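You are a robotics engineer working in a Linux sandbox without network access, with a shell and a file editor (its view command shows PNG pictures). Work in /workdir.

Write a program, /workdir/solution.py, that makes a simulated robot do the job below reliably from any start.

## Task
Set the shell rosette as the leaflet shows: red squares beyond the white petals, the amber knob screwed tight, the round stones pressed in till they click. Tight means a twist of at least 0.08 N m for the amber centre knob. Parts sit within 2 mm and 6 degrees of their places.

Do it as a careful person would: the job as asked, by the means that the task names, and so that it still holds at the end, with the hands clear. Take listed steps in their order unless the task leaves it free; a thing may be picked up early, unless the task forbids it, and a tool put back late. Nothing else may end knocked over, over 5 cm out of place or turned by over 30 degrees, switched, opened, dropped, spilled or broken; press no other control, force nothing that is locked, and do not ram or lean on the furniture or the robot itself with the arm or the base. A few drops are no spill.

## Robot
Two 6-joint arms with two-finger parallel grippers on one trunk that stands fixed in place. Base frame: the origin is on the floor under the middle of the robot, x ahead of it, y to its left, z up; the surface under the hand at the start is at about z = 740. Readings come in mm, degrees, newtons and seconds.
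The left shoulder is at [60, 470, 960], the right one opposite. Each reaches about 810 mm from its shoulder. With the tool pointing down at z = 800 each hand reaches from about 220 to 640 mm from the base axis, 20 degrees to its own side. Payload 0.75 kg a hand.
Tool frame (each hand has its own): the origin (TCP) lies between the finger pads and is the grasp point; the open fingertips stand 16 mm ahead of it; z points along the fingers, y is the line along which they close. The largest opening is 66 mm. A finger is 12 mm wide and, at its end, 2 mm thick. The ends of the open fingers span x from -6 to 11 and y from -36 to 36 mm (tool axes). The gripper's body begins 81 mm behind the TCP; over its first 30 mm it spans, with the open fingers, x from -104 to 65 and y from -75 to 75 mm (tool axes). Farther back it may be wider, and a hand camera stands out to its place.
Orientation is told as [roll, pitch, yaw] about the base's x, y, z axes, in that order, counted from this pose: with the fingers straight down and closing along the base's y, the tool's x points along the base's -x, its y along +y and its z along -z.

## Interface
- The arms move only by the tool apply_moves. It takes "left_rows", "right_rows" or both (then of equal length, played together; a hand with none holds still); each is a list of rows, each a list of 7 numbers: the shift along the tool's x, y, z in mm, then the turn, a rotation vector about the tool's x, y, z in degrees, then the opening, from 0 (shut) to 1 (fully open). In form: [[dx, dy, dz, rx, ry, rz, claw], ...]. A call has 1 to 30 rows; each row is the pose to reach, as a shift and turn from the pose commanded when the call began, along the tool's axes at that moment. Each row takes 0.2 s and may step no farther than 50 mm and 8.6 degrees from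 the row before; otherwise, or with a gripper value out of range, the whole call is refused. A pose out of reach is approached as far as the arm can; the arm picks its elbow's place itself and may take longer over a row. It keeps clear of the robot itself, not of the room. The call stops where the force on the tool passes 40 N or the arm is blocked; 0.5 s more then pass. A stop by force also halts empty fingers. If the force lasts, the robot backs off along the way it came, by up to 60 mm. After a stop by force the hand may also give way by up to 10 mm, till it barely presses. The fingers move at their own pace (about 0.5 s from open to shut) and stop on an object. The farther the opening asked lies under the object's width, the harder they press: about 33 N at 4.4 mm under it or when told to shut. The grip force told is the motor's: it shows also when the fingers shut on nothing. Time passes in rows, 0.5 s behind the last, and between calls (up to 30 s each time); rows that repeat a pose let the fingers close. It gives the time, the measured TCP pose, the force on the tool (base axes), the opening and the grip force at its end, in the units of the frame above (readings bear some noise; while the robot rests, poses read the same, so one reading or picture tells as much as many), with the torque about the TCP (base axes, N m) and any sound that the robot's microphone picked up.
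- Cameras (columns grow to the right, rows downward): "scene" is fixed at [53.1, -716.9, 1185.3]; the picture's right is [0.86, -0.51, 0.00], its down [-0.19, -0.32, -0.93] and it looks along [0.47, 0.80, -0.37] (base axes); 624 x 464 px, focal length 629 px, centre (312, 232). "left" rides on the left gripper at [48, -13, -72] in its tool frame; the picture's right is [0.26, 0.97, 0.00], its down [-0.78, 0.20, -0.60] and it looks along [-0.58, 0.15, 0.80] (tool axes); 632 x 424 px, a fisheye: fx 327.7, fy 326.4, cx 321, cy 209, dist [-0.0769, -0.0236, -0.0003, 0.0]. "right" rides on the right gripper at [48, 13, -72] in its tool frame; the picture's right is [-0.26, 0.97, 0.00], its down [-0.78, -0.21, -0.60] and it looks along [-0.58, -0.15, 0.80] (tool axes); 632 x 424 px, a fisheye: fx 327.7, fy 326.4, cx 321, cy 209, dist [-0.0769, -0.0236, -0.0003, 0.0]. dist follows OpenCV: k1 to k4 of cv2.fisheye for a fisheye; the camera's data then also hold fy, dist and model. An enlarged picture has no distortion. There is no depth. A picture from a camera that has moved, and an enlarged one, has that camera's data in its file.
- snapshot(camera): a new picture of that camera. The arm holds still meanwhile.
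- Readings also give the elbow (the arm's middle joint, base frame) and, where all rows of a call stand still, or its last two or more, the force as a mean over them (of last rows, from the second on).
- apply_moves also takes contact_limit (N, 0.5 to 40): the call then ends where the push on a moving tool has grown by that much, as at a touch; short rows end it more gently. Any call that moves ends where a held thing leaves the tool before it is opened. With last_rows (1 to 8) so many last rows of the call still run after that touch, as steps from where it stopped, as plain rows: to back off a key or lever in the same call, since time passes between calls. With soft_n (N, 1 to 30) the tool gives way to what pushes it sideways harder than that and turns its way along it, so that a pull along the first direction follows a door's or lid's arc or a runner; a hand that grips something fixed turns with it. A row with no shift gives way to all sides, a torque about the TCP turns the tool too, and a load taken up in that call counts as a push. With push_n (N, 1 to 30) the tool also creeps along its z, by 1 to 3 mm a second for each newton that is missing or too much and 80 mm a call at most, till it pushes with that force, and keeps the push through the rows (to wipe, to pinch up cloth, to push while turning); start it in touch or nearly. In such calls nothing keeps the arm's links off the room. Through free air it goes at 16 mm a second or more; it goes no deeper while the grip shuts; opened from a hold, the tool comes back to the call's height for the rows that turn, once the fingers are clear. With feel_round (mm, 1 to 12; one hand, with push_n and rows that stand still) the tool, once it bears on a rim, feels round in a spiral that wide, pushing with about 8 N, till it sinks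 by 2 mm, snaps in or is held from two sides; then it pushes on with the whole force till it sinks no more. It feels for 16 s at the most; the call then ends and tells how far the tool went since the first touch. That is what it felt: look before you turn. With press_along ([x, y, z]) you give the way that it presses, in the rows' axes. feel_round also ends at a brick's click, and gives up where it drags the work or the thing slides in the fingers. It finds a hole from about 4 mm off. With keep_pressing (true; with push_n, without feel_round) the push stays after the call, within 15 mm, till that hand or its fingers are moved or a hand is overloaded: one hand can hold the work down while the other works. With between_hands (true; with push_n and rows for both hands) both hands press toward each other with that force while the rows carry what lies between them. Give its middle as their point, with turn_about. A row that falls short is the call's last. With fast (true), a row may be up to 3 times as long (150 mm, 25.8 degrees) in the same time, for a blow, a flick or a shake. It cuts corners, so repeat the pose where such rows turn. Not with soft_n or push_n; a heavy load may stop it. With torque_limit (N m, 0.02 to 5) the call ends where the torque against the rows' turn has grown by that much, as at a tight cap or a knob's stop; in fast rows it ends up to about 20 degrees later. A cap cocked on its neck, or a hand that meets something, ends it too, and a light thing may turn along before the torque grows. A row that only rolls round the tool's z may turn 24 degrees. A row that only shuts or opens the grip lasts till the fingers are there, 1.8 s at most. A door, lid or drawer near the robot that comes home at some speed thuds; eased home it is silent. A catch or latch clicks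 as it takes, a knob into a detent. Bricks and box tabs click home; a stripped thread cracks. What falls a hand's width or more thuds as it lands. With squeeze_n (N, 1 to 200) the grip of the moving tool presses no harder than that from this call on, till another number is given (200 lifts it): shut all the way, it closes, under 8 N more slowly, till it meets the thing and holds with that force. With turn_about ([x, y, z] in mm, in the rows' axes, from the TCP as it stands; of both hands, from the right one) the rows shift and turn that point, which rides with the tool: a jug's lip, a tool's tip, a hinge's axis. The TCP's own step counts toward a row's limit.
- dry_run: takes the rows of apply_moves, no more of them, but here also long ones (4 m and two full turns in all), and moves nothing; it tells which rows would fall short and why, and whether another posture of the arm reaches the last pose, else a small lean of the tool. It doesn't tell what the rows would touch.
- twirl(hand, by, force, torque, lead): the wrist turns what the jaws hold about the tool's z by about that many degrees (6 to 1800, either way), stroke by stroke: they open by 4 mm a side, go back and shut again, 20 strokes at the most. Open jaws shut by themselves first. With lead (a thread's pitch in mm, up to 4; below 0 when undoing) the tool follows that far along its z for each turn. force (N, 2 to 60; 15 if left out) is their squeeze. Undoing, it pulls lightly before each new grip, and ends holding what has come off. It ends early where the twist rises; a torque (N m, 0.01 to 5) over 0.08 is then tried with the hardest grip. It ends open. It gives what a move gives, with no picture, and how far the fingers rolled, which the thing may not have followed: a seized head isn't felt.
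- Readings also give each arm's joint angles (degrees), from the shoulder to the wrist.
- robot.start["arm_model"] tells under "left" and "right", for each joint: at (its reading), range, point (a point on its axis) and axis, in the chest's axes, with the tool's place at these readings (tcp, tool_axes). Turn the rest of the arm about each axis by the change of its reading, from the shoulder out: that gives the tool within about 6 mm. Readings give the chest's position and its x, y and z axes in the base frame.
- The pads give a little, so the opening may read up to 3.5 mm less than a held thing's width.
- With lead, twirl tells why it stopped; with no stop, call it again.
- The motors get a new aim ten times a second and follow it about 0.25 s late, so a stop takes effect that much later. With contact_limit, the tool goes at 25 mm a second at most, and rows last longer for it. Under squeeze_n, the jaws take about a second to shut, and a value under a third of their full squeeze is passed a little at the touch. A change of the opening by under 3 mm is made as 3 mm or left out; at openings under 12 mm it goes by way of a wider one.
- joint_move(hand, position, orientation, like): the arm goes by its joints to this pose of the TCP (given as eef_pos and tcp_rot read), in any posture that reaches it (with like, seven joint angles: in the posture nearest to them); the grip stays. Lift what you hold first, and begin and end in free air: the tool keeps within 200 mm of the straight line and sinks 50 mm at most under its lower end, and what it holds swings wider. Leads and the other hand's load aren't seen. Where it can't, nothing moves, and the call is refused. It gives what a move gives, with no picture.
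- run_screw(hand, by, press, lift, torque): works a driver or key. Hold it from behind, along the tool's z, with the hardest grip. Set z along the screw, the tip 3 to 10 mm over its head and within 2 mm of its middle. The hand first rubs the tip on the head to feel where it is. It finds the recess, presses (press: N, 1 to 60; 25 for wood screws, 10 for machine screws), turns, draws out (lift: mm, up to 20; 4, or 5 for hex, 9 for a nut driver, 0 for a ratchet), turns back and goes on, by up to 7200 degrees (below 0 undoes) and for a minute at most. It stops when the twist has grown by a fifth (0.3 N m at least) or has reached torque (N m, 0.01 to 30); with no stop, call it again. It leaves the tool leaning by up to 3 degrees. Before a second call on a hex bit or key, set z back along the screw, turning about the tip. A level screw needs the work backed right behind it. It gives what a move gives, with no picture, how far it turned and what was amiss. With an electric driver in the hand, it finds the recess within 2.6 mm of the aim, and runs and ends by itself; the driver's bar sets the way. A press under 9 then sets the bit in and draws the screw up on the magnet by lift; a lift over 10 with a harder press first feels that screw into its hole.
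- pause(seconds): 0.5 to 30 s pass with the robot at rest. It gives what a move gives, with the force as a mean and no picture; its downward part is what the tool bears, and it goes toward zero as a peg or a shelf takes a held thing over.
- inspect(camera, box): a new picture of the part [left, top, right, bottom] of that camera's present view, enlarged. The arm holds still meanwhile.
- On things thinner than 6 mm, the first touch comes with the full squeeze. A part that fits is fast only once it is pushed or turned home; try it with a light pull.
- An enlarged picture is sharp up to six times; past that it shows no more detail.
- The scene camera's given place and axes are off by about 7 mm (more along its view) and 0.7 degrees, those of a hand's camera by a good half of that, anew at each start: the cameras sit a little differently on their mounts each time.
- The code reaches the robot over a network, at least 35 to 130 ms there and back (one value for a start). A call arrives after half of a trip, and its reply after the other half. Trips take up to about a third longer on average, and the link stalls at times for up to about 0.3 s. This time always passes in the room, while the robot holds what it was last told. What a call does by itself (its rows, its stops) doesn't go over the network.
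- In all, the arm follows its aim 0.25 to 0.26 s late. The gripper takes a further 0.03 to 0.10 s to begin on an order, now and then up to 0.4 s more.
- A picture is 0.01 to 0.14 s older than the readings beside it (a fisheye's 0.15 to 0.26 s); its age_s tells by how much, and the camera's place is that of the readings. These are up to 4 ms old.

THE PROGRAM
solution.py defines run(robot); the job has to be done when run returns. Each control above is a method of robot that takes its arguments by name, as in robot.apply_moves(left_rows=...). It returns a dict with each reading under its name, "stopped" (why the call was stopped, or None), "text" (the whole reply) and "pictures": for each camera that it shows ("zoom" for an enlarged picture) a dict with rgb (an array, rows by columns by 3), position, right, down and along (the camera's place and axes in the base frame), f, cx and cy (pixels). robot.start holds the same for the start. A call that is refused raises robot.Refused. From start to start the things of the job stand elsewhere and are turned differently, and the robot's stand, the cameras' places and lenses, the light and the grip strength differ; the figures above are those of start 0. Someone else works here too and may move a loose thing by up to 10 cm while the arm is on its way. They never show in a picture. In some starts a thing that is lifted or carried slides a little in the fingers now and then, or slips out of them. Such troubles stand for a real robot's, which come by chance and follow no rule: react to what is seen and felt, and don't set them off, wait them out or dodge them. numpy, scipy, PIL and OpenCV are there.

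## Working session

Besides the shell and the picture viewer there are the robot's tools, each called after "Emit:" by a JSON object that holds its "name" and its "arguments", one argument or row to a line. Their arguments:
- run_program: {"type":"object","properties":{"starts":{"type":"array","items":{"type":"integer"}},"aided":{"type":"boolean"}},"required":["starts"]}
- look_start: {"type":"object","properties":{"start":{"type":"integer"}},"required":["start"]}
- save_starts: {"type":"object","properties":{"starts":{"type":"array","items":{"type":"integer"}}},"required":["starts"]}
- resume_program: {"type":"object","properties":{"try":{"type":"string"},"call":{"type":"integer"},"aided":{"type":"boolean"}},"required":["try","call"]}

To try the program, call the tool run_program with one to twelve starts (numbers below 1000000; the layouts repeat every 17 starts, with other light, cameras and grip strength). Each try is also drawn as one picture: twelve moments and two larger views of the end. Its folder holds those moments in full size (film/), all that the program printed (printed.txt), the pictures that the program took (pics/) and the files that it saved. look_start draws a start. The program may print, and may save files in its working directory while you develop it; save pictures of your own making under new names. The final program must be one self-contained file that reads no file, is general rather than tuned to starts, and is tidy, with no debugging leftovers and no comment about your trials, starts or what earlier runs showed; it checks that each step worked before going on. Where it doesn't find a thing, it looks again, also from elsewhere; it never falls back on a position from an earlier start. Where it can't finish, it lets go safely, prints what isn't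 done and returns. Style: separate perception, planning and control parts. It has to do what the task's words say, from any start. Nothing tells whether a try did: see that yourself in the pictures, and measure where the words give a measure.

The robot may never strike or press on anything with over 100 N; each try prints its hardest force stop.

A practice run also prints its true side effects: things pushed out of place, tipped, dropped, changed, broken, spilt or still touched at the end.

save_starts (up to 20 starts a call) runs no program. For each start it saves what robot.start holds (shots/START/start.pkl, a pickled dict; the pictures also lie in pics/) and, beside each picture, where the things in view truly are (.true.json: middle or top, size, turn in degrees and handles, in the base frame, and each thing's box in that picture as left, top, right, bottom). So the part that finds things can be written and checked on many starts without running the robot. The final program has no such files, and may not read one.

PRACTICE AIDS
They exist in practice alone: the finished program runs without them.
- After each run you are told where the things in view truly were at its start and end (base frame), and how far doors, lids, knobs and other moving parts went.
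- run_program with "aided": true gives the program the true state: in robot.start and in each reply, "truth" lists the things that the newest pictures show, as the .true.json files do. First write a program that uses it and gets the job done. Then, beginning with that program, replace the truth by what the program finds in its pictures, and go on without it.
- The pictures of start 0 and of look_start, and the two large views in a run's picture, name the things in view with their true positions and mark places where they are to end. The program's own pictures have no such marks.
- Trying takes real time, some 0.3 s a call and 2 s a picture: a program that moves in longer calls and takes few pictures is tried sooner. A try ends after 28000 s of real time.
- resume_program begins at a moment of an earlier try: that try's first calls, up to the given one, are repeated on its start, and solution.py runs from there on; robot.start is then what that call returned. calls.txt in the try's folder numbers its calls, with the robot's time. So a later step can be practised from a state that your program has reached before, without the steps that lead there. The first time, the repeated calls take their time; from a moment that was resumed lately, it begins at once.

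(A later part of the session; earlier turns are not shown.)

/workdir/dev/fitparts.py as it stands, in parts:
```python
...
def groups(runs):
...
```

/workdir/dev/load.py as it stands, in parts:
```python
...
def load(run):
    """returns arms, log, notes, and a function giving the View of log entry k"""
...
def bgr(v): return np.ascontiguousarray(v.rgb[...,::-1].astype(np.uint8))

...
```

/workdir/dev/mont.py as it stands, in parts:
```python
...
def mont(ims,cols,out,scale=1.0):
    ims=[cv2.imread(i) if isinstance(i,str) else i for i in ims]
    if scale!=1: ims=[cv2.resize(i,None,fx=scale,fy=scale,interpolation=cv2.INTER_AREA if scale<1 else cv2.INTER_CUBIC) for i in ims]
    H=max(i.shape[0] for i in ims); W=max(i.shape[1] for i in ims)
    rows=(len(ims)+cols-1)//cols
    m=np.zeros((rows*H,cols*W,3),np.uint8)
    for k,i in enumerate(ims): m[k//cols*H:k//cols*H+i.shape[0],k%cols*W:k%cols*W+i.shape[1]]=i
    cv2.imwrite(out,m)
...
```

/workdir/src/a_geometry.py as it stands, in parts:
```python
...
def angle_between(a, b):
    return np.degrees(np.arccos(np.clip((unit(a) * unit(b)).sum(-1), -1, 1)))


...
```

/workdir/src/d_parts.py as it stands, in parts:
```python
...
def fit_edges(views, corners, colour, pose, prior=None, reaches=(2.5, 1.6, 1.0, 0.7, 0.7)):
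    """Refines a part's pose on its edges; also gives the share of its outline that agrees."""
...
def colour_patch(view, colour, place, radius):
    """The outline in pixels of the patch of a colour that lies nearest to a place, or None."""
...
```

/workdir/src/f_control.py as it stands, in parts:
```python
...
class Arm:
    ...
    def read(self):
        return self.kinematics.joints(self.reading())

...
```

```bash
cd /workdir; cat src/e_planning.py src/f_control.py src/g_scout.py
```

```text
from d_parts import *
# ======================================================================================
# Planning: the bench, free room, routes and viewpoints
# ======================================================================================


class Part:
    """A part on the bench: roughly placed at first, with a full pose once it is measured."""

    def __init__(self, colour, place):
        self.colour, self.shape = colour, SHAPES[colour]
        self.place, self.pose, self.seat = np.array(place), None, None
        self.held, self.tries = False, 0

    def lies_at(self, pose):
        self.pose, self.place = pose, put(pose, self.shape.middle)


class Bench:
    """All that is known about the things on the table."""

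    STAND_FRONT, STAND_TOP = 165.0, 845.0

    def __init__(self):
        self.plaque = frame(place=[520, 30, RIM_Z])
        self.mat, self.mat_half = frame(place=[480, 30, MAT_Z]), np.array([200.0, 400.0])
        self.leaflet, self.leaflet_half = frame(place=[630, 30, TABLE_Z]), 500.0
        self.parts = []

    def move_plaque(self, pose):
        self.plaque = pose
        for part in self.parts:
            if part.seat is not None:
                part.lies_at(pose @ part.seat)

    def off_mat(self, points):
        return (np.abs(put(inv(self.mat), points)[..., :2]) - self.mat_half).max(-1)

    def off_plaque(self, points):
        return norm(points[..., :2] - self.plaque[:2, 3]) - PLAQUE_RADIUS

    def off_leaflet(self, points):
        local, slope = put(inv(self.leaflet), points), np.radians(LEAFLET_SLOPE)
        front = local[..., 2] * np.cos(slope) - local[..., 0] * np.sin(slope)
        return np.maximum(front, np.maximum(np.abs(local[..., 1]) - self.leaflet_half, local[..., 2] - LEAFLET_HEIGHT))

    def off_ground(self, points):
        """Distance of points from the table, the mat and the plaque."""
        z = points[..., 2]
        return np.minimum(z - TABLE_Z, np.minimum(np.maximum(z - MAT_Z, self.off_mat(points)),
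                                                  np.maximum(z - RIM_Z, self.off_plaque(points))))

    def off_furniture(self, points):
        stand = np.maximum(points[..., 0] - self.STAND_FRONT, points[..., 2] - self.STAND_TOP)
        return np.minimum(stand, self.off_leaflet(points))

    def off_parts(self, points, but=None):
        """Distance of points from the parts; those well above them all count as far."""
        distance = np.full(points.shape[:-1], 999.0)
        low = points[..., 2] < RIM_Z + 70
        near, least = points[low], distance[low]
        for part in self.parts:
            if part is not but and not part.held:
                rough = norm(near - part.place) - part.shape.radius
                close = rough < 10
                if part.pose is not None and close.any():
                    rough[close] = part.shape.distance(put(inv(part.pose), near[close]))
                least = np.minimum(least, rough)
        distance[low] = least
        return distance

    def room(self, tools, points, but=None):
        """For each tool pose, how far the given points of the hand stay from everything."""
        placed = points @ np.swapaxes(tools[..., :3, :3], -1, -2) + tools[..., None, :3, 3]
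        around = np.minimum(self.off_ground(placed), self.off_furniture(placed) - 8)
        return np.minimum(around, self.off_parts(placed, but)).min(-1)


def tool_axes(yaw, tilt=0, lean=0):
    return about(2, yaw) @ DOWN @ about(1, tilt) @ about(0, lean)


def strain(arm, joints):
    """What a posture costs: it is endless out of reach, and grows near the limits."""
    slack = arm.kinematics.slack(joints)
    cost = 2 * np.exp(-slack / 4) + (joints[..., 3] / 70) ** 2 + (joints[..., 5] / 200) ** 2
    return np.where(slack > 0, cost + 2 * np.exp((12 - joints[..., 4]) / 8), np.inf)


def route(bench, arm, goal, points, margin):
    """Joint places from where the arm is to the goal, raised wherever the hand needs more room."""
    start = arm.joints()
    count = int(np.clip(np.abs((goal - start) * [3, 3, 2, 1, 1, 0.6]).max() / 5, 2, 40)) + 1
    level = arm.pose_at(np.linspace(start, goal, count))
    room = bench.room(level, points)
    lifts = np.zeros(count)
    need = min(margin, max(room[0], room[-1]) + 0.5 * np.ptp(level[:, :3, 3], axis=0).max())
    for _ in range(30):
        tight = room < need - 0.5
        if not tight.any():
            break
        lifts[tight] += 6
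        room[tight] = bench.room(shifted(level[tight], lifts[tight, None] * EZ), points)
    lifts = ndimage.maximum_filter1d(lifts, 3)
    path = arm.joints_for(shifted(level, lifts[:, None] * EZ))
    return list(path[int(lifts[0] == 0):]) + [goal] * int(lifts[-1] > 0)


def viewpoints(bench, arm, target, distances, margin, least_steep):
    """Postures that put a target above the fingertips in the picture: joints, sight lines, costs."""
    yaw, tilt, lean, distance = grid(np.arange(-180, 180, 20), np.arange(-45, 31, 15), [-25, 0, 25], distances)
    axes, sight = tool_axes(yaw, tilt, lean), arm.eye[:3, :3] @ about(0, 16)[:, 2]
    tools = frame(axes, target - (axes @ (arm.eye[:3, 3] + distance[:, None] * sight)[..., None])[..., 0])
    joints, lines = arm.joints_for(tools), axes @ sight
    costs = strain(arm, joints)
    good = (costs < 3) & (-lines[:, 2] > least_steep)
    good[good] = bench.room(tools[good], hand_points(FULL_GAP)) > margin
    travel = norm((joints - arm.joints()) * [1, 1, 1, 1, 1, 0.7])
    return joints[good], lines[good], (0.3 * costs + travel / 150)[good]
from e_planning import *
# ======================================================================================
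# Control: one arm with its hand and camera
# ======================================================================================


class Link:
    """The robot and its newest readings."""

    def __init__(self, robot):
        self.robot, self.state = robot, robot.start

    def call(self, name, **arguments):
        reply = getattr(self.robot, name)(**arguments)
        if "left_eef_pos" in reply:
            self.state = reply
        return reply


class Arm:
    """Moves to true poses: it undoes the joints' reading errors and leads them by their friction."""

    def __init__(self, link, name):
        start = link.robot.start
        self.link, self.name, self.side = link, name, 1 if name == "left" else -1
        self.kinematics = Kinematics(start["arm_model"][name], np.array(start["chest position"]))
        self.lens = start["pictures"][name]
        axes = np.array([self.lens[key] for key in ("right", "down", "along")]).T
        left, _, right = np.linalg.svd(axes)
        self.mount = inv(self.reading()) @ frame(left @ right, self.lens["position"])
        self.errors, self.mat, self.finger_edges = np.zeros(15), None, np.zeros((2, 0, 3))
        self.opening = FULL_GAP
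        self.sense = np.ones(6)
        self.aim, self.synced = self.read() + self.lead(self.read(), 0), False

    def value(self, key):
        return self.link.state[f"{self.name}_{key}"]

    def gap(self):
        return self.value("finger_gap")

    def reading(self):
        roll, pitch, yaw = self.value("tcp_rot")
        return frame(about(2, yaw) @ about(1, pitch) @ about(0, roll) @ DOWN, self.value("eef_pos"))

    def read(self):
        return self.kinematics.joints(self.reading())

    @property
    def eye(self):
        return nudged(self.mount, self.errors[6:12])

    def joints(self):
        return self.read() + self.errors[:6]

    def pose_at(self, joints):
        return shifted(self.kinematics.pose(joints), self.errors[12:])

    def joints_for(self, pose):
        return self.kinematics.joints(shifted(pose, -self.errors[12:]))

    def pose(self):
        return self.pose_at(self.joints())

    def lead(self, joints, sense):
        """How far the aim has to stand off for the joints to arrive here, moving in that sense."""
        reach = norm((self.kinematics.links(joints)[1] - self.kinematics.shoulder)[:2])
        rising = np.array([0.14, np.interp(reach, [300, 600], [0, -0.42]), 0.07, 0.1, 0.1, 0.12])
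        falling = np.array([-0.12, np.interp(reach, [150, 600], [-0.9, -3.1]), -0.65, -0.15, -0.22, -0.06])
        return (rising + falling + sense * (rising - falling)) / 2

    def sync(self):
        """Tells the motors an absolute aim, so that it is known again. Only in free air."""
        self.aim = self.read() + self.lead(self.read(), 0)
        pose = self.kinematics.pose(self.aim)
        m = pose[:3, :3] @ DOWN
        angles = np.degrees([np.arctan2(m[2, 1], m[2, 2]), -np.arcsin(m[2, 0]), np.arctan2(m[1, 0], m[0, 0])])
        self.link.call("joint_move", hand=self.name, position=pose[:3, 3].tolist(),
                       orientation=angles.tolist(), like=self.value("joint angles"))
        self.synced = True

    def send(self, aims, **options):
        """Plays a list of joint aims, one row each; False when the robot stopped short."""
        poses = self.kinematics.pose(np.array(aims))
        while len(poses):
            steps = inv(self.kinematics.pose(self.aim)) @ poses[:30]
            rows = np.array([np.r_[step[:3, 3], rotvec(step), self.opening / FULL_GAP] for step in steps])
            rows = rows[:np.argmax(np.r_[norm(rows[:, 3:6]) > 120, True])]
            reply = self.link.call("apply_moves", **{self.name + "_rows": rows.tolist()}, **options)
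            if reply["stopped"]:
                self.lose_aim()
                return False
            self.aim, poses = self.kinematics.joints(poses[len(rows) - 1]), poses[len(rows):]
        return True

    def lose_aim(self):
        self.aim, self.synced = self.read() + self.lead(self.read(), 0), False

    def follow(self, path, pace=40.0, rest=1, **options):
        """Goes through a list of true joint places, in rows of at most pace mm."""
        aims, here = [self.aim], self.joints()
        for goal in path:
            change = goal - here
            self.sense = np.where(np.abs(change) > 0.02, np.sign(change), self.sense)
            first, last = aims[-1], goal - self.errors[:6] + self.lead(goal, self.sense)
            probe = self.kinematics.pose(np.linspace(first, last, 9))
            moves = np.array([offset(a, b) for a, b in zip(probe, probe[1:])])
            count = np.ceil(8 * max(norm(moves[:, :3]).max() / pace, norm(moves[:, 3:]).max() / 8, 0.01))
            aims += list(np.linspace(first, last, int(count) + 1)[1:])
            here = goal
        return self.send(aims[1:] + aims[-1:] * rest, **options)

    def glide(self, goal, pace=10.0, **options):
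        """Goes to a pose along a straight line."""
        start = self.pose()
        change = offset(start, goal)
        count = int(np.ceil(max(norm(change[:3]) / pace, norm(change[3:]) / 6, 0.01)))
        path = [self.joints_for(nudged(start, change * k / count)) for k in range(1, count + 1)]
        return self.follow(path, **options)

    def grip(self, opening, **options):
        self.opening = opening
        return self.send([self.aim] * 4, **options)

    def lens_pixels(self, points):
        """Places of base frame points in the hand camera's fisheye picture."""
        local = put(inv(self.pose() @ self.eye), points)
        radius = norm(local[..., :2]) + 1e-9
        angle = np.minimum(np.arctan2(radius, local[..., 2]), 1.3)
        bent = angle * np.polyval(np.r_[self.lens["dist"][::-1], 1], angle ** 2)
        scale = np.array([self.lens["f"], self.lens["fy"]])
        return [self.lens["cx"], self.lens["cy"]] + scale * local[..., :2] * (bent / radius)[..., None]

    def look(self, points=None, margin=10):
        """An enlarged picture that holds the given points, or the camera's widest plain view."""
        height, width = self.lens["rgb"].shape[:2]
        low, high = np.array([width - height, 0]) / 2, np.array([width + height, 2 * height]) / 2
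        if points is not None:
            pixels = self.lens_pixels(points)
            side = np.clip(np.ptp(pixels, axis=0).max() + 2 * margin, 100, height)
            low = np.clip((pixels.min(0) + pixels.max(0) - side) / 2, [70, 0], [width - 70 - side, height - side])
            high = low + side
        box = [int(round(v)) for v in (*low, *high)]
        return View(self.link.call("inspect", camera=self.name, box=box)["pictures"]["zoom"], self)
from f_control import *
# ======================================================================================
# Looking about: moves made for the sake of a picture
# ======================================================================================


class GiveUp(Exception):
    """The job can't be carried on."""


class Scout:
    """Carries the hand cameras about and keeps the picture of the bench up to date."""

    def __init__(self, arms, bench):
        self.arms, self.bench = arms, bench
        self.active = None

    def travel(self, arm, joints, margin=25, load=np.zeros((0, 3)), pace=40):
        """Takes an arm to a posture, after the other one has made room."""
        if self.active is not arm:
            if self.active is not None:
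                self.park(self.active)
            self.active = arm
        for _ in range(3):
            points = np.vstack([hand_points(max(arm.gap(), arm.opening)), load])
            if not arm.synced and self.bench.room(arm.pose(), points) > 10:
                arm.sync()
            if arm.follow(route(self.bench, arm, joints, points, margin), pace):
                return True
            if len(load):
                return False
            arm.glide(shifted(arm.pose(), 25 * EZ))
            pace /= 2
        return False

    def park(self, arm):
        self.active = arm
        home = frame(tool_axes(-10 * arm.side), [290, 480 * arm.side, 930])
        self.travel(arm, arm.joints_for(home), 50)
        self.active = None

    def face(self, arm, target, distances, margin, wish, least_steep=0.5):
        """Goes to the best viewpoint on a target; wish(joints, lines) adds to their costs."""
        joints, lines, costs = viewpoints(self.bench, arm, target, distances, margin, least_steep)
        if not len(joints):
            return False
        arm.opening = FULL_GAP
        return self.travel(arm, joints[np.argmin(costs + wish(joints, lines))], min(margin, 60))

    def sight_plaque(self, arm, sure):
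        """A picture of the plaque from where the arm is, and its pose in that camera (or None)."""
        guess = self.bench.plaque
        scales = (1,) if sure else (0.9, 0.95, 1, 1.05, 1.1)
        if sure:
            view = arm.look(put(guess, RIM), 20)
            local = trace_plaque(view, inv(view.pose) @ guess)
            if local is not None:
                return view, local
        view = arm.look()
        for reach in (40, 140):
            local = search_plaque(view, inv(view.pose) @ guess, reach, range(-30, 30, 3), scales)
            if local is not None:
                rough = view.pose @ local
                close = arm.look(put(rough, RIM), 25)
                local = search_plaque(close, inv(close.pose) @ rough, 15, (-2, 0, 2), (0.97, 1, 1.03))
                local = None if local is None else trace_plaque(close, local)
                if local is not None and angle_between((close.pose @ local)[:3, 2], EZ) < 12:
                    return close, local
        return view, None

    def calibrate_arms(self):
        """Looks at the plaque from many sides with each arm, and fits the arms' errors to that."""
        sightings, views = [], []
        for arm in self.arms:
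            arm.sync()
            self.park(arm)
        for arm in self.arms:
            visited, own = [], []
            while len(own) < 10 and len(visited) < 20:
                def wish(joints, lines):
                    novelty = np.min([norm((joints - q) * [3, 2, 2, 1.5, 1.5, 0.6]) for q in visited or [999]], 0)
                    return -novelty / 15 if own else 8 * lines[:, 2] - np.minimum(novelty, 80) / 15
                distances, margin = ([170, 220], 50) if own else ([280], 90)
                self.face(arm, self.bench.plaque[:3, 3], distances, margin, wish, 0.65)
                visited.append(arm.joints())
                view, local = self.sight_plaque(arm, len(own) >= 2)
                if local is not None:
                    own.append(view)
                    sightings.append((arm, view.read, local))
                    calibrate(self.arms, sightings)
                    view.refresh()
                    self.bench.plaque = flat_pose(view.pose @ local, RIM_Z)
            if len(own) < 5:
                raise GiveUp(f"the {arm.name} hand's camera doesn't find the plaque")
            for view in own:
                view.refresh()
            arm.mat = mat_colour(own, self.bench.plaque)
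            edges = []
            self.face(arm, self.bench.plaque[:3, 3] + [-90, 140 * arm.side, -25], [170], 40, lambda q, lines: lines[:, 2])
            for gap in (12, 40, FULL_GAP):
                arm.grip(gap)
                edges.append(finger_edges(arm.look(put(arm.pose(), [[0, y * (gap / 2 + 8), 5] for y in (-1, 1)]))))
            arm.finger_edges = [np.vstack(values) for values in zip(*edges)]
            misfit = calibrate(self.arms, sightings)
            views += own + self.sweep(arm)
        for view in views:
            view.refresh()
        self.bench.plaque = flat_pose(own[-1].pose @ sightings[-1][2], RIM_Z)
        return views, misfit

    def sweep(self, arm, spots=((-170, 50), (-130, 240), (40, 280)), height=270):
        """Wide pictures of the arm's own half of the bench."""
        views = []
        for x, y in spots:
            target = np.r_[self.bench.plaque[:2, 3] + [x, y * arm.side], MAT_Z]
            if self.face(arm, target, [height], 70, lambda joints, lines: 6 * lines[:, 2]):
                views.append(arm.look())
        return views

    def survey(self):
        """Calibrates the arms, and finds the mat, the leaflet and the parts."""
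        views, misfit = self.calibrate_arms()
        places, tints = chart(views)
        bench = self.bench
        bench.mat, bench.mat_half = find_mat(places, tints, bench.plaque)
        bench.leaflet, bench.leaflet_half = find_leaflet(places, tints, bench.mat, bench.mat_half)
        self.take_stock([view for view in views if view.focal < 300])
        return misfit

    def take_stock(self, views):
        """Lists anew the loose parts that these pictures show."""
        bench, groups = self.bench, []
        for colour, place, worth in sorted((s for view in views for s in spot_parts(view)), key=lambda s: -s[2]):
            if bench.off_leaflet(place) < 0 or bench.off_mat(place) > 160 or bench.off_plaque(place) < 0:
                continue
            group = next((g for g in groups if g[0].colour == colour and norm(g[0].place - place) < 22), None)
            if group is None:
                groups.append([Part(colour, place), worth])
            else:
                group[1] += worth
        bench.parts = [part for part in bench.parts if part.seat is not None]
        for part, _ in sorted(groups, key=lambda group: -group[1]):
            if sum(other.colour == part.colour for other in bench.parts) < len(seats(part.colour)):
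                bench.parts.append(part)
```

```bash
cd /workdir; for f in rec load pics fitparts x1 base; do echo "### $f"; cat dev/$f.py; done; ls runs/010_start0 runs/010_start0/pics | head -30; ls shots/0
```

```text
### rec
"""dev harness: records all calls"""
import pickle, numpy as np, time
class Rec:
    def __init__(s,robot):
        s.__dict__.update(r=robot,start=robot.start,Refused=robot.Refused,log=[('start',{},robot.start)],notes=[],t0=time.time())
    def __getattr__(s,n):
        f=getattr(s.r,n)
        def g(**kw):
            r=f(**kw); s.log.append((n,kw,r)); return r
        return g
    def note(s,tag,**kw): s.notes.append((len(s.log)-1,tag,kw))
    def save(s,pics=True):
        log=s.log if pics else [(n,kw,{k:v for k,v in r.items() if k!='pictures'}) for n,kw,r in s.log]
        pickle.dump((log,s.notes),open('log.pkl','wb'))
def extra(r):
    return {k:v for k,v in r.items() if not k.startswith(('left_','right_','chest')) and k not in('text','pictures','truth','time') and v is not None and 'allow a turn' not in k}
### load
import sys; sys.path[:0]=['/workdir/src','/workdir/dev']
from f_control import *
import pickle
from mont import mont
np.set_printoptions(precision=2,suppress=True,linewidth=170)
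class FakeRobot:
    def __init__(s,st): s.start=st
def load(run):
    """returns arms, log, notes, and a function giving the View of log entry k"""
    log,notes=pickle.load(open(f'/workdir/runs/{run}/log.pkl','rb'))
    link=Link(FakeRobot(log[0][2])); arms={h:Arm(link,h) for h in ('left','right')}
    cal=[kw for k,t,kw in notes if t=='cal']
    if cal:
        for a,e in zip(arms.values(),cal[-1]["errors"]): a.errors=e+np.r_[np.zeros(14),5*run.startswith("009")]
    def view(k):
        j=k
        while 'left_eef_pos' not in log[j][2]: j-=1
        link.state=log[j][2]; return View(log[k][2]['pictures']['zoom'],arms[log[k][1]['camera']])
    for h,a in arms.items():
        ks=[k for k,t,kw in notes if t=='finger' and log[k][1]['camera']==h]
        if ks:
            c=view(ks[0]).rgb[:200].reshape(-1,3); c=c[(c[:,0]>c[:,2]*1.2)&(c[:,0]<c[:,2]*1.8)&(c[:,1]>90)]; a.mat=np.median(c,0)
    if cal and 'mat' in cal[-1]:
        for a,m in zip(arms.values(),cal[-1]['mat']): a.mat=m
    return arms,log,notes,view
def bgr(v): return np.ascontiguousarray(v.rgb[...,::-1].astype(np.uint8))

def draw(im,v,P,col=(0,255,0)):
    h=cv2.convexHull(v.project(P).astype(np.float32))[:,0]; cv2.polylines(im,[(h*16).astype(np.int32)],True,col,1,cv2.LINE_AA,4); return im
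### pics
import sys,glob; sys.path.insert(0,'/workdir/dev')
from mont import mont
# usage: pics.py run slice cols scale
fs=sorted(glob.glob(f'/workdir/runs/{sys.argv[1]}*/pics/*.png'),key=lambda f:int(f.split('/')[-1].split('_')[0])); fs=[f for f in fs if not f.split('/')[-1].startswith('000')]
sel=[]
for part in sys.argv[2].split(','):
    sel+=eval(f'fs[{part}]') if ':' in part else [fs[int(part)]]
print(len(fs),[f.split('/')[-1][:-4] for f in sel]); mont(sel,int(sys.argv[3]),'/workdir/tmp/a.png',float(sys.argv[4]))
### fitparts
import sys; sys.path[:0]=['/workdir/dev']
from load import *
def make(kind,p):
    if kind=='round': return lofted(outline([p[0]],32),stone_layers(*p[1:5]))
    if kind=='square': return lofted(square_ring(p[0],p[5]),stone_layers(*p[1:5]))
    if kind=='petal':
        s=np.array(PETAL_RIM); s[0]-=p[0]; s[1]=0; s[2:6]+=p[6:10]; return lofted(petal_ring(s),stone_layers(*p[1:5]),p[5])
    return knob_points(*p)
P0=dict(round=[10.5,.8,10.5,15,1],square=[9,.8,11,15,1,2],petal=[2.5,.8,10.5,15,1,2,0,0,0,0],knob=[15,1,24,13,33])
KIND=dict(teal='round',red='square',blue='square',white='petal',pink='petal',amber='knob')
def groups(runs):
    G=[]
    for run in runs:
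        arms,log,notes,view=load(run); last=None
        for k,t,kw in notes:
            if t!='part': continue
            if last is None or norm(last-kw['p'])>1: G.append(dict(run=run,colour=kw['name'].split()[0].replace('knob','amber'),p=kw['p'],t=kw['t'],views=[])); last=kw['p']
            G[-1]['views'].append(view(k))
    return G
def find(g,C):
    pl=[patch_planes(v,p) for v in g['views'] if (p:=colour_patch(v,g['colour'],g['p'],35)) is not None]; pl=[np.concatenate(a) for a in zip(*pl)]
    R=[]
    for tilt in (0,90,180):
        for yaw in range(0,360,45):
            T=frame(about(2,yaw)@about(0,tilt)); T[:3,3]=g['p']-put(T,C).mean(0); R.append(fit_patches(pl,C,T))
    R.sort(key=lambda r:r[1]); out=[fit_edges(g['views'],C,g['colour'],r[0]) for r in R[:6]]
    return max(out,key=lambda o:o[1])
if __name__=='__main__':
    G=groups(sys.argv[1:]); ims=[]
    for kind in P0:
        gs=[g for g in G if KIND[g['colour']]==kind]; p=np.array(P0[kind],float); n=len(p)
        if not gs: continue
        for g in gs: g['T'],sc=find(g,make(kind,p)); g['dv']=np.zeros((len(g['views']),3))
        for reach in (1.5,1.2,1,.8,.7,.6,.6):
            C=make(kind,p); M=[]
            for a,g in enumerate(gs):
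                for b,v in enumerate(g['views']):
                    W=put(g['T'],C)+g['dv'][b]; pl,nn,cl=trace_edges(v,W,g['colour'],reach,100)
                    ring=cv2.convexHull(v.project(W).astype(np.float32),returnPoints=False)[:,0]; A,B=W[ring],W[np.roll(ring,-1)]
                    t=np.clip(((pl[:,None]-A)*(B-A)).sum(-1)/((B-A)**2).sum(-1),0,1); e=norm(A+(B-A)*t[...,None]-pl[:,None]).argmin(1); ok=cl>0.3
                    M.append((a,b,ring[e][ok],np.roll(ring,-1)[e][ok],t[np.arange(len(e)),e][ok,None],nn[ok],nn[ok]@v.pose[:3,3]))
            def f(x):
                C=make(kind,x[:n]); Ts=[nudged(g['T'],x[n+6*a:n+6*a+6]) for a,g in enumerate(gs)]; dv=x[n+6*len(gs):].reshape(-1,3)
                return np.concatenate([((put(Ts[a],C[i]*(1-t)+C[j]*t)+dv[m])*nn).sum(1)-d for m,(a,b,i,j,t,nn,d) in enumerate(M)]+[(x[:n]-P0[kind])*0.03,x[n:n+6*len(gs)]*.01,dv.ravel()*0.25])
            r=optimize.least_squares(f,np.r_[p,np.zeros(6*len(gs)),np.concatenate([g['dv'].ravel() for g in gs])],loss='cauchy',f_scale=reach/6,max_nfev=8); p=r.x[:n]
            dv=r.x[n+6*len(gs):].reshape(-1,3)
            for m,e in enumerate(M): gs[e[0]]['dv'][e[1]]=dv[m]
            for a,g in enumerate(gs): g['T']=nudged(g['T'],r.x[n+6*a:n+6*a+6])
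        C=make(kind,p); print(kind,p,'med',np.median(np.abs(r.fun)).round(3),'size',np.ptp(C,axis=0),C.min(0))
        for g in gs:
            W=put(g['T'],C); a=g['views'][0].arm
            print('   ',g['run'],g['colour'],g['T'][:3,3],'zmin',W[:,2].min().round(2),'tilt',angle_between(g['T'][:3,2],EZ).round(1),'reach',norm(g['p']-a.kinematics.shoulder).round(),'dv',norm(g['dv']))
            for v,dv in list(zip(g['views'],g['dv']))[1:3]:
                im=draw(bgr(v),v,W+dv); c=np.clip(v.project(W.mean(0)).astype(int),200,432); ims.append(im[c[1]-200:c[1]+200,c[0]-200:c[0]+200])
    mont(ims,6,'tmp/a.png',0.7)
### x1
import sys; sys.path[:0]=['/workdir/src','/workdir/dev']
from f_control import *
from rec import *
np.set_printoptions(precision=2,suppress=True,linewidth=170)
def box(x,y,z): return np.array(list(itertools.product(x,y,z)),float)
HAND=np.vstack([box([-6,11],[-36,36],[16]),box([-25,20],[-72,72],[-45]),box([-25,35],[-75,75],[-81,-115]),box([-110],[-25,25],[-81,-140]),box([70],[-30,30],[-65,-100])])
def tool_axes(yaw,tilt=0,lean=0): return about(2,yaw)@DOWN@about(1,tilt)@about(0,lean)
def room(poses,plaque):
    P=poses[...,None,:3,3]+(poses[...,None,:3,:3]@HAND[:,:,None])[...,0]
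    h=P[...,2]-RIM_Z
    leaf=(plaque[0,3]+125+(P[...,2]-TABLE_Z)*0.6-P[...,0])*.85
    return np.minimum(np.minimum(h,leaf),np.maximum(P[...,0]-180,P[...,2]-850)).min(-1)
def vantages(arm,target,plaque,dist,clear,rise=15,low=0.6):
    yaw,tilt,lean,d=grid(np.arange(-180,180,15),np.arange(-45,31,15),[-25,0,25],dist)
    R=tool_axes(yaw,tilt,lean); sight=arm.eye[:3,:3]@about(0,rise)[:,2]
    T=frame(R,target-(R@(arm.eye[:3,3]+d[:,None]*sight)[...,None])[...,0])
    q=arm.joints_for(T); steep=-(R@sight)[:,2]
    ok=(arm.kinematics.slack(q)>2)&(room(T,plaque)>clear)&(steep>low)&(np.abs(q[:,3])<80)&(q[:,4]>25)
    return q[ok],steep[ok]
def travel(arm,q,plaque,clear=40):
    a=arm.joints()
    for lift in (0,40,80,140):
        path=[a]+([arm.joints_for(shifted(arm.pose_at(x),lift*EZ)) for x in (a,q)] if lift else [])+[q]
        S=np.vstack([np.linspace(u,v,12) for u,v in zip(path,path[1:])]); c=room(arm.pose_at(S),plaque)
        if c.min()>=min(clear,c[0],c[-1])-1: break
    ok=arm.follow(path[1:])
    if not ok: print('travel stopped',extra(arm.link.state))
def park(arm,plaque): travel(arm,arm.joints_for(frame(tool_axes(-10*arm.side),[290,440*arm.side,960])),plaque)
def setup(robot,n=8):
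    link=Link(robot); arms=[Arm(link,h) for h in ('left','right')]
    plaque=frame(place=[520,30,RIM_Z]); sight=[]
    for a in arms: a.sync(); park(a,plaque)
    for arm in arms:
        used=[]
        for k in range(n):
            first=not any(s[0] is arm for s in sight)
            q,steep=vantages(arm,plaque[:3,3],plaque,[290] if first else [180,230],110 if first else 60)
            if first: i=np.argmax(steep-np.abs(q[:,5]-q[:,0])/300-np.abs(q[:,3])/200-sum(np.exp(-norm(q-u)/30) for u in used))
            else: i=np.argmax(np.min([norm((q-u)*[3,2,2,1.5,1.5,.6]) for u in used],0))
            used.append(q[i]); travel(arm,q[i],plaque)
            P=plaque
            if first:
                v=arm.look(); C=search_plaque(v,inv(v.pose)@plaque,130,range(-30,30,3) if not sight else range(-12,13,3),(.9,.95,1,1.05,1.1))
                if C is not None: P=v.pose@C
            v=arm.look(put(P,RIM),20)
            C=search_plaque(v,inv(v.pose)@P,40,range(-9,10,3),(.92,.96,1,1.04,1.08) if k<3 else (1,))
            C=trace_plaque(v,C) if C is not None else None
            if C is None: print(arm.name,k,'not seen'); continue
            e=offset(plaque,v.pose@C)
            if not sight: P=v.pose@C; plaque=frame(about(2,heading(P[:3,0])),[*P[:2,3],RIM_Z])
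            sight.append((arm,v.read,C)); plaque=calibrate(arms,sight,plaque)
            if k>=n-2: print(arm.name,k,e)
        park(arm,plaque)
    for a in arms: print(a.name,a.errors)
    print('plaque',plaque[:3,3],heading(plaque[:3,0]),robot.start.get('truth',[{}])[0].get('centre'),robot.start.get('truth',[{}])[0].get('yaw'))
    return link,arms,plaque,sight
def settle(arm,goal,tol=0.5,tries=5,point=(0,0,10)):
    for k in range(tries):
        e=put(goal,point)-put(arm.pose(),point)
        if norm(e)<tol: break
        arm.follow([arm.joints_for(goal)],rest=2)
    return put(goal,point)-put(arm.pose(),point),k
def see_plaque(arm,plaque):
    v=arm.look(); g=inv(v.pose)@plaque; C=search_plaque(v,g,25,range(-21,22,3),(1,)); C=trace_plaque(v,C) if C is not None else None
    if C is None: print('plaque unseen'); return plaque
    P=v.pose@C; print('plaque moved',offset(plaque,P)); return frame(about(2,heading(P[:3,0])),[*P[:2,3],RIM_Z])
### base
import numpy as np, time, pickle, os
from scipy.spatial.transform import Rotation as Rot
R0=np.diag([-1.,1.,-1.])
def rot_of(rpy): return Rot.from_euler('xyz',rpy,degrees=True).as_matrix()@R0
def down(yaw=0,tilt=0): return Rot.from_euler('z',yaw,degrees=True).as_matrix()@R0@Rot.from_euler('y',tilt,degrees=True).as_matrix()
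class Dev:
    def __init__(s,robot):
        s.r=robot; s.st=dict(robot.start); s.log=[('start',{},robot.start)]; s.claw={'left':1,'right':1}
    def call(s,name,**kw):
        r=getattr(s.r,name)(**kw); s.log.append((name,kw,r))
        if 'left_eef_pos' in r: s.st=r
        return r
    def pose(s,h): return np.array(s.st[h+'_eef_pos']),rot_of(s.st[h+'_tcp_rot'])
    def rel(s,h,dp,dr=(0,0,0),claw=None,step=30,hold=2,**kw):
        p,R=s.pose(h)
        if claw is not None: s.claw[h]=claw
        d=R.T@np.array(dp,float); w=R.T@np.array(dr,float)
        n=int(max(1,np.ceil(np.linalg.norm(d)/step),np.ceil(np.linalg.norm(w)/8)))
        rows=[[*(d*i/n),*(w*i/n),s.claw[h]] for i in range(1,n+1)]
        rows+= [rows[-1]]*hold
        return s.call('apply_moves',**{h+'_rows':[[float(x) for x in r] for r in rows]},**kw)
    def go(s,h,p,R,it=1,**kw):
        for _ in range(it):
            p0,Rc=s.pose(h)
            r=s.rel(h,np.array(p)-p0,Rot.from_matrix(R@Rc.T).as_rotvec(degrees=True),**kw)
        return r
    def show(s,h,tag=''):
        r=s.st; print(tag,r['time'],r[h+'_eef_pos'],r[h+'_tcp_rot'],'F',r[h+'_ft_force'],'gap',r[h+'_finger_gap'],r[h+'_grasp_force'],r['stopped'],[ (k,v) for k,v in r.items() if 'sound' in k or 'reach' in k or 'heard' in k])
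    def save(s,n='log.pkl'): pickle.dump(s.log,open(n,'wb'))
FISH=dict(f=327.7,fy=326.4,cx=321.,cy=209.,dist=[-0.0769,-0.0236,-0.0003,0])
def fishpx(c):
    r=np.hypot(c[0],c[1])+1e-9; th=np.arctan2(r,c[2]); k=FISH['dist']
    td=th*(1+k[0]*th**2+k[1]*th**4+k[2]*th**6)
    return np.array([321+327.7*td*c[0]/r,209+326.4*td*c[1]/r])
def mount(start,h):
    p=start['pictures'][h]; R=rot_of(start[h+'_tcp_rot'])
    return R.T@(p['position']-np.array(start[h+'_eef_pos'])),R.T@np.array([p['right'],p['down'],p['along']]).T
SH={'left':np.array([60,470,960.]),'right':np.array([60,-470,960.])}
runs/010_start0:
calls.txt
film
film.png
log.pkl
pics
printed.txt
solution.py

runs/010_start0/pics:
000_left.json
000_left.png
000_right.json
000_right.png
000_scene.json
000_scene.png
011_zoom.json
011_zoom.png
012_zoom.json
012_zoom.png
018_zoom.json
018_zoom.png
019_zoom.json
019_zoom.png
022_zoom.json
022_zoom.png
024_zoom.json
024_zoom.png
027_zoom.json
027_zoom.png
pics
start.pkl
```

View /workdir/start0/pics/000_scene.png

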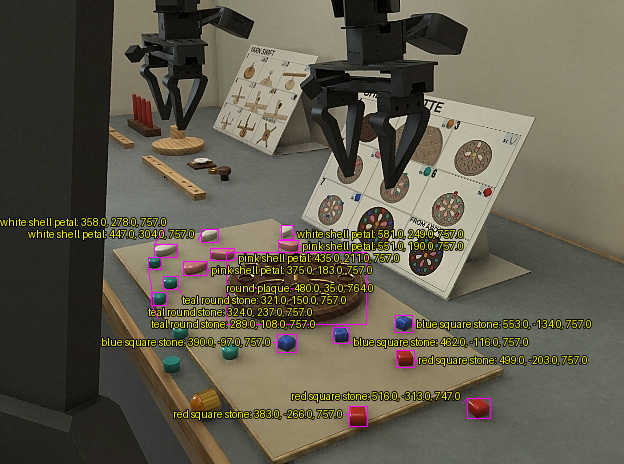

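```bash
cd /workdir; python3 - <<'E'
import sys; sys.path[:0]=['/workdir/dev']
from fitparts import *
G=groups(['010_start0','010_start5']); ims=[]
for g in G:
    print(g['run'],g['colour'],g['p'],len(g['views']))
    for v in g['views'][:3]:
        ims.append(cv2.resize(bgr(v),(400,400)))
mont(ims,9,'tmp/a.png',0.5)
E
```

```text
010_start0 amber [ 257.86 -160.3   765.  ] 7
010_start0 red [ 387.15 -265.42  757.  ] 5
010_start0 blue [392.49 -94.6  757.  ] 5
010_start0 teal [254.27 -54.82 757.  ] 5
010_start0 teal [323.33 238.73 757.  ] 5
010_start0 white [355.26 281.43 757.  ] 5
010_start0 pink [374.22 185.08 757.  ] 5
010_start5 amber [317.1  -74.58 765.  ] 7
010_start5 red [ 397.32 -172.25  757.  ] 5
010_start5 blue [436.84 -77.35 757.  ] 5
010_start5 teal [265.9   23.12 757.  ] 5
010_start5 teal [263.64 300.02 757.  ] 5
010_start5 white [356.09 392.75 757.  ] 5
010_start5 pink [356.41 316.4  757.  ] 5
```

View /workdir/tmp/a.png

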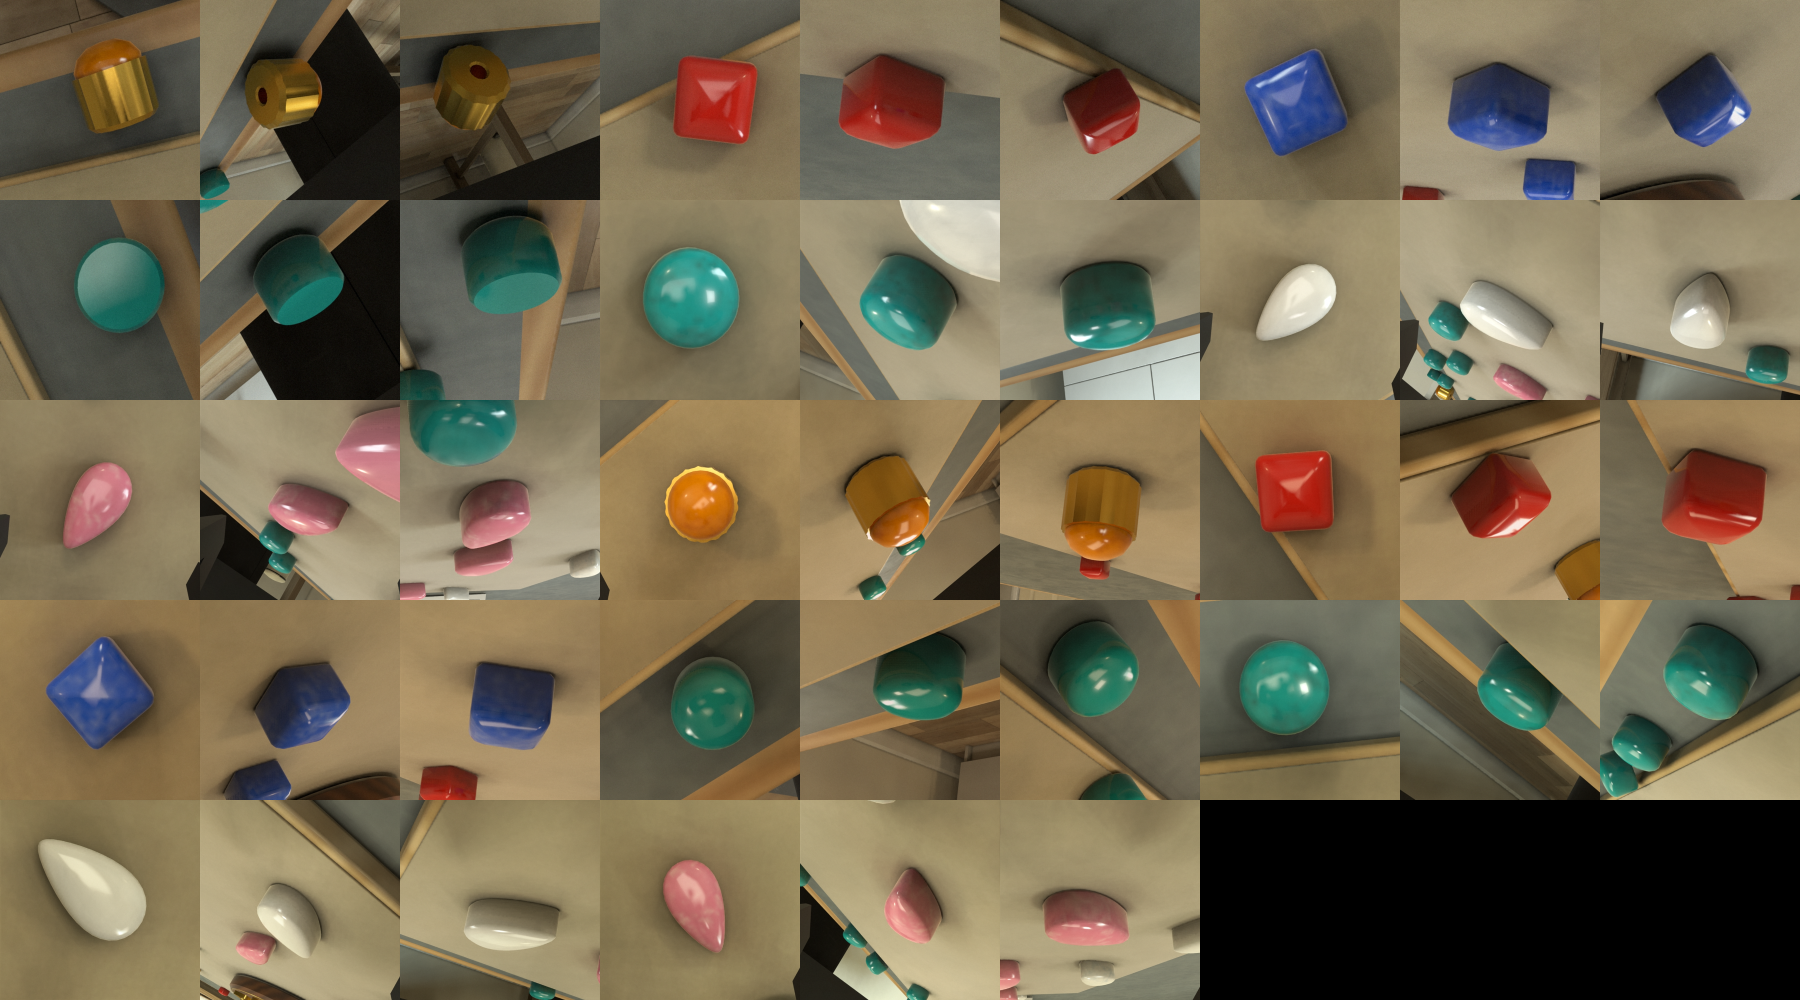

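```bash
cd /workdir; python3 - <<'E'
s=open('dev/fitparts.py').read()
s=s.replace("for tilt in (0,90,180):","for tilt in [g.get('tilt',0)]:")
s=s.replace("G=groups(sys.argv[1:]); ims=[]","G=groups(sys.argv[1:]); ims=[]; G[0]['tilt']=90; G[3]['tilt']=180")
s=s.replace("R.sort(key=lambda r:r[1]); out=[fit_edges(g['views'],C,g['colour'],r[0]) for r in R[:6]]","R=[r for r in R if abs(angle_between(r[0][:3,2],EZ)-g.get('tilt',0))<25]; R.sort(key=lambda r:r[1]); out=[fit_edges(g['views'],C,g['colour'],r[0]) for r in R[:3]]")
s=s.replace("for reach in (1.5,1.2,1,.8,.7,.6,.6):","for reach in (2.5,2,1.5,1.2,1,.8,.7,.6,.6):")
open('dev/fitparts.py','w').write(s)
E
time python3 dev/fitparts.py 010_start0 010_start5
```

```text
round [10.46  1.53 11.03 15.39  0.62] med 0.039 size [20.92 20.92 15.37] [-10.46 -10.46   0.  ]
    010_start0 teal [250.14 -56.38 754.96] zmin 739.57 tilt 179.6 reach 501.0 dv [0.67 0.46 0.69 0.19 0.33]
    010_start0 teal [322.52 237.25 749.23] zmin 749.18 tilt 0.3 reach 405.0 dv [0.32 0.74 0.39 0.42 0.53]
    010_start5 teal [261.28  23.45 740.33] zmin 740.21 tilt 0.8 reach 572.0 dv [0.42 1.26 0.56 0.15 0.3 ]
    010_start5 teal [261.55 297.33 739.48] zmin 739.4 tilt 0.5 reach 334.0 dv [1.8  0.51 0.63 0.44 0.23]
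square [ 8.94  1.73 11.37 15.75  0.73  2.05] med 0.034 size [23.45 23.45 15.73] [-11.72 -11.72   0.  ]
    010_start0 red [ 384.81 -264.5   748.81] zmin 748.77 tilt 0.3 reach 436.0 dv [0.6  0.24 0.52 0.17 0.38]
    010_start0 blue [390.86 -95.7  749.35] zmin 749.34 tilt 0.1 reach 541.0 dv [1.04 0.33 0.19 0.42 0.1 ]
    010_start5 red [ 394.14 -172.28  748.53] zmin 748.46 tilt 0.5 reach 494.0 dv [0.1  0.29 1.35 0.63 0.14]
    010_start5 blue [435.83 -76.21 748.98] zmin 748.95 tilt 0.2 reach 581.0 dv [0.9  0.54 0.33 0.67 0.14]
petal [ 2.54  1.77 11.57 15.87  0.7  -0.94 -0.05  0.01  0.   -0.01] med 0.049 size [39.81 22.47 15.86] [-20.86 -11.23   0.  ]
    010_start0 white [357.78 281.02 751.83] zmin 744.96 tilt 25.4 reach 405.0 dv [0.26 3.85 2.64 1.12 1.29]
    010_start0 pink [373.48 184.   748.89] zmin 748.83 tilt 0.2 reach 470.0 dv [1.47 0.35 0.53 0.18 0.67]
    010_start5 white [356.38 388.75 749.36] zmin 749.35 tilt 0.1 reach 367.0 dv [1.24 0.31 0.32 0.74 0.51]
    010_start5 pink [356.1  316.06 749.41] zmin 749.4 tilt 0.1 reach 391.0 dv [1.27 0.28 0.71 0.24 1.35]Traceback (most recent call last):
  File "/workdir/dev/fitparts.py", line 38, in <module>
    W=put(g['T'],C)+g['dv'][b]; pl,nn,cl=trace_edges(v,W,g['colour'],reach,100)
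                                         ~~~~~~~~~~~^^^^^^^^^^^^^^^^^^^^^^^^^^^
  File "/workdir/src/d_parts.py", line 59, in trace_edges
    colours = np.mean([sample(view.rgb, lines + k * beside) for k in (-2, -1, 0, 1, 2)], 0)
                       ~~~~~~^^^^^^^^^^^^^^^^^^^^^^^^^^^^^^
  File "/workdir/src/c_plaque.py", line 9, in sample
    places = pixels.reshape(-1, pixels.shape[-2], 2).astype(np.float32)
             ~~~~~~~~~~~~~~^^^^^^^^^^^^^^^^^^^^^^^^^
ValueError: cannot reshape array of size 0 into shape (0,2)

real	0m16.839s
user	0m29.452s
sys	0m0.452s
```

```bash
cd /workdir; python3 - <<'E'
import json,glob
seen={}
for f in sorted(glob.glob('shots/*/pics/*.true.json')):
    d=json.load(open(f))
    for t in (d if isinstance(d,list) else d.get('things',d)):
        seen.setdefault(t['name'],[]).append(t)
for k,v in seen.items(): print(k,len(v),v[0]); print('    ',[x.get('size') for x in v[1:40:6]])
E
python3 - <<'E'
import sys; sys.path[:0]=['/workdir/dev']
from fitparts import *
G=groups(['010_start0','010_start5']); ims=[]
for g in G:
    if g['colour']!='amber': continue
    for v in g['views']:
        im=bgr(v); p=colour_patch(v,'amber',g['p'],35)
        if p is not None: cv2.polylines(im,[p.astype(np.int32)],True,(0,255,0),2)
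        ims.append(cv2.resize(im,(500,500)))
mont(ims,7,'/workdir/tmp/a.png',0.55)
E
```

```text
round plaque 51 {'name': 'round plaque', 'centre': [480.0, 35.0, 764.0], 'size': [210.0, 209.0, 29.0], 'yaw': -91.0, 'tilt': 0, 'foot_top_z': [750.0, 779.0], 'box': [143, 65, 314, 228]}
     [[210.0, 209.0, 29.0], [210.0, 209.0, 29.0], [210.0, 209.0, 29.0], [210.0, 209.0, 29.0], [210.0, 209.0, 29.0], [210.0, 209.0, 29.0], [210.0, 209.0, 29.0]]
white shell petal 153 {'name': 'white shell petal', 'centre': [447.0, 304.0, 757.0], 'size': [40.0, 22.0, 15.0], 'yaw': 28.0, 'tilt': 0, 'foot_top_z': [750.0, 765.0], 'box': [430, 161, 447, 182]}
     [[40.0, 22.0, 15.0], [40.0, 22.0, 15.0], [40.0, 22.0, 15.0], [40.0, 22.0, 15.0], [40.0, 22.0, 15.0], [40.0, 22.0, 15.0], [40.0, 22.0, 15.0]]
red square stone 153 {'name': 'red square stone', 'centre': [499.0, -203.0, 757.0], 'size': [18.0, 18.0, 15.0], 'yaw': 156.0, 'tilt': 0, 'foot_top_z': [750.0, 765.0], 'box': [74, 135, 88, 156]}
     [[18.0, 18.0, 15.0], [18.0, 18.0, 15.0], [18.0, 18.0, 15.0], [18.0, 18.0, 15.0], [18.0, 18.0, 15.0], [18.0, 18.0, 15.0], [18.0, 18.0, 15.0]]
pink shell petal 153 {'name': 'pink shell petal', 'centre': [375.0, 183.0, 757.0], 'size': [40.0, 22.0, 15.0], 'yaw': 178.0, 'tilt': 0, 'foot_top_z': [750.0, 765.0], 'box': [359, 82, 384, 118]}
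     [[40.0, 22.0, 15.0], [40.0, 22.0, 15.0], [40.0, 22.0, 15.0], [40.0, 22.0, 15.0], [40.0, 22.0, 15.0], [40.0, 22.0, 15.0], [40.0, 22.0, 15.0]]
blue square stone 153 {'name': 'blue square stone', 'centre': [390.0, -97.0, 757.0], 'size': [18.0, 18.0, 15.0], 'yaw': -70.0, 'tilt': 0, 'foot_top_z': [750.0, 765.0], 'box': [124, 65, 146, 86]}
     [[18.0, 18.0, 15.0], [18.0, 18.0, 15.0], [18.0, 18.0, 15.0], [18.0, 18.0, 15.0], [18.0, 18.0, 15.0], [18.0, 18.0, 15.0], [18.0, 18.0, 15.0]]
teal round stone 153 {'name': 'teal round stone', 'centre': [324.0, 237.0, 757.0], 'size': [21.0, 21.0, 15.0], 'yaw': -94.0, 'tilt': 0, 'foot_top_z': [750.0, 765.0], 'box': [416, 62, 439, 84]}
     [[21.0, 21.0, 15.0], [21.0, 21.0, 15.0], [21.0, 21.0, 15.0], [21.0, 21.0, 15.0], [21.0, 21.0, 15.0], [21.0, 21.0, 15.0], [21.0, 21.0, 15.0]]
```

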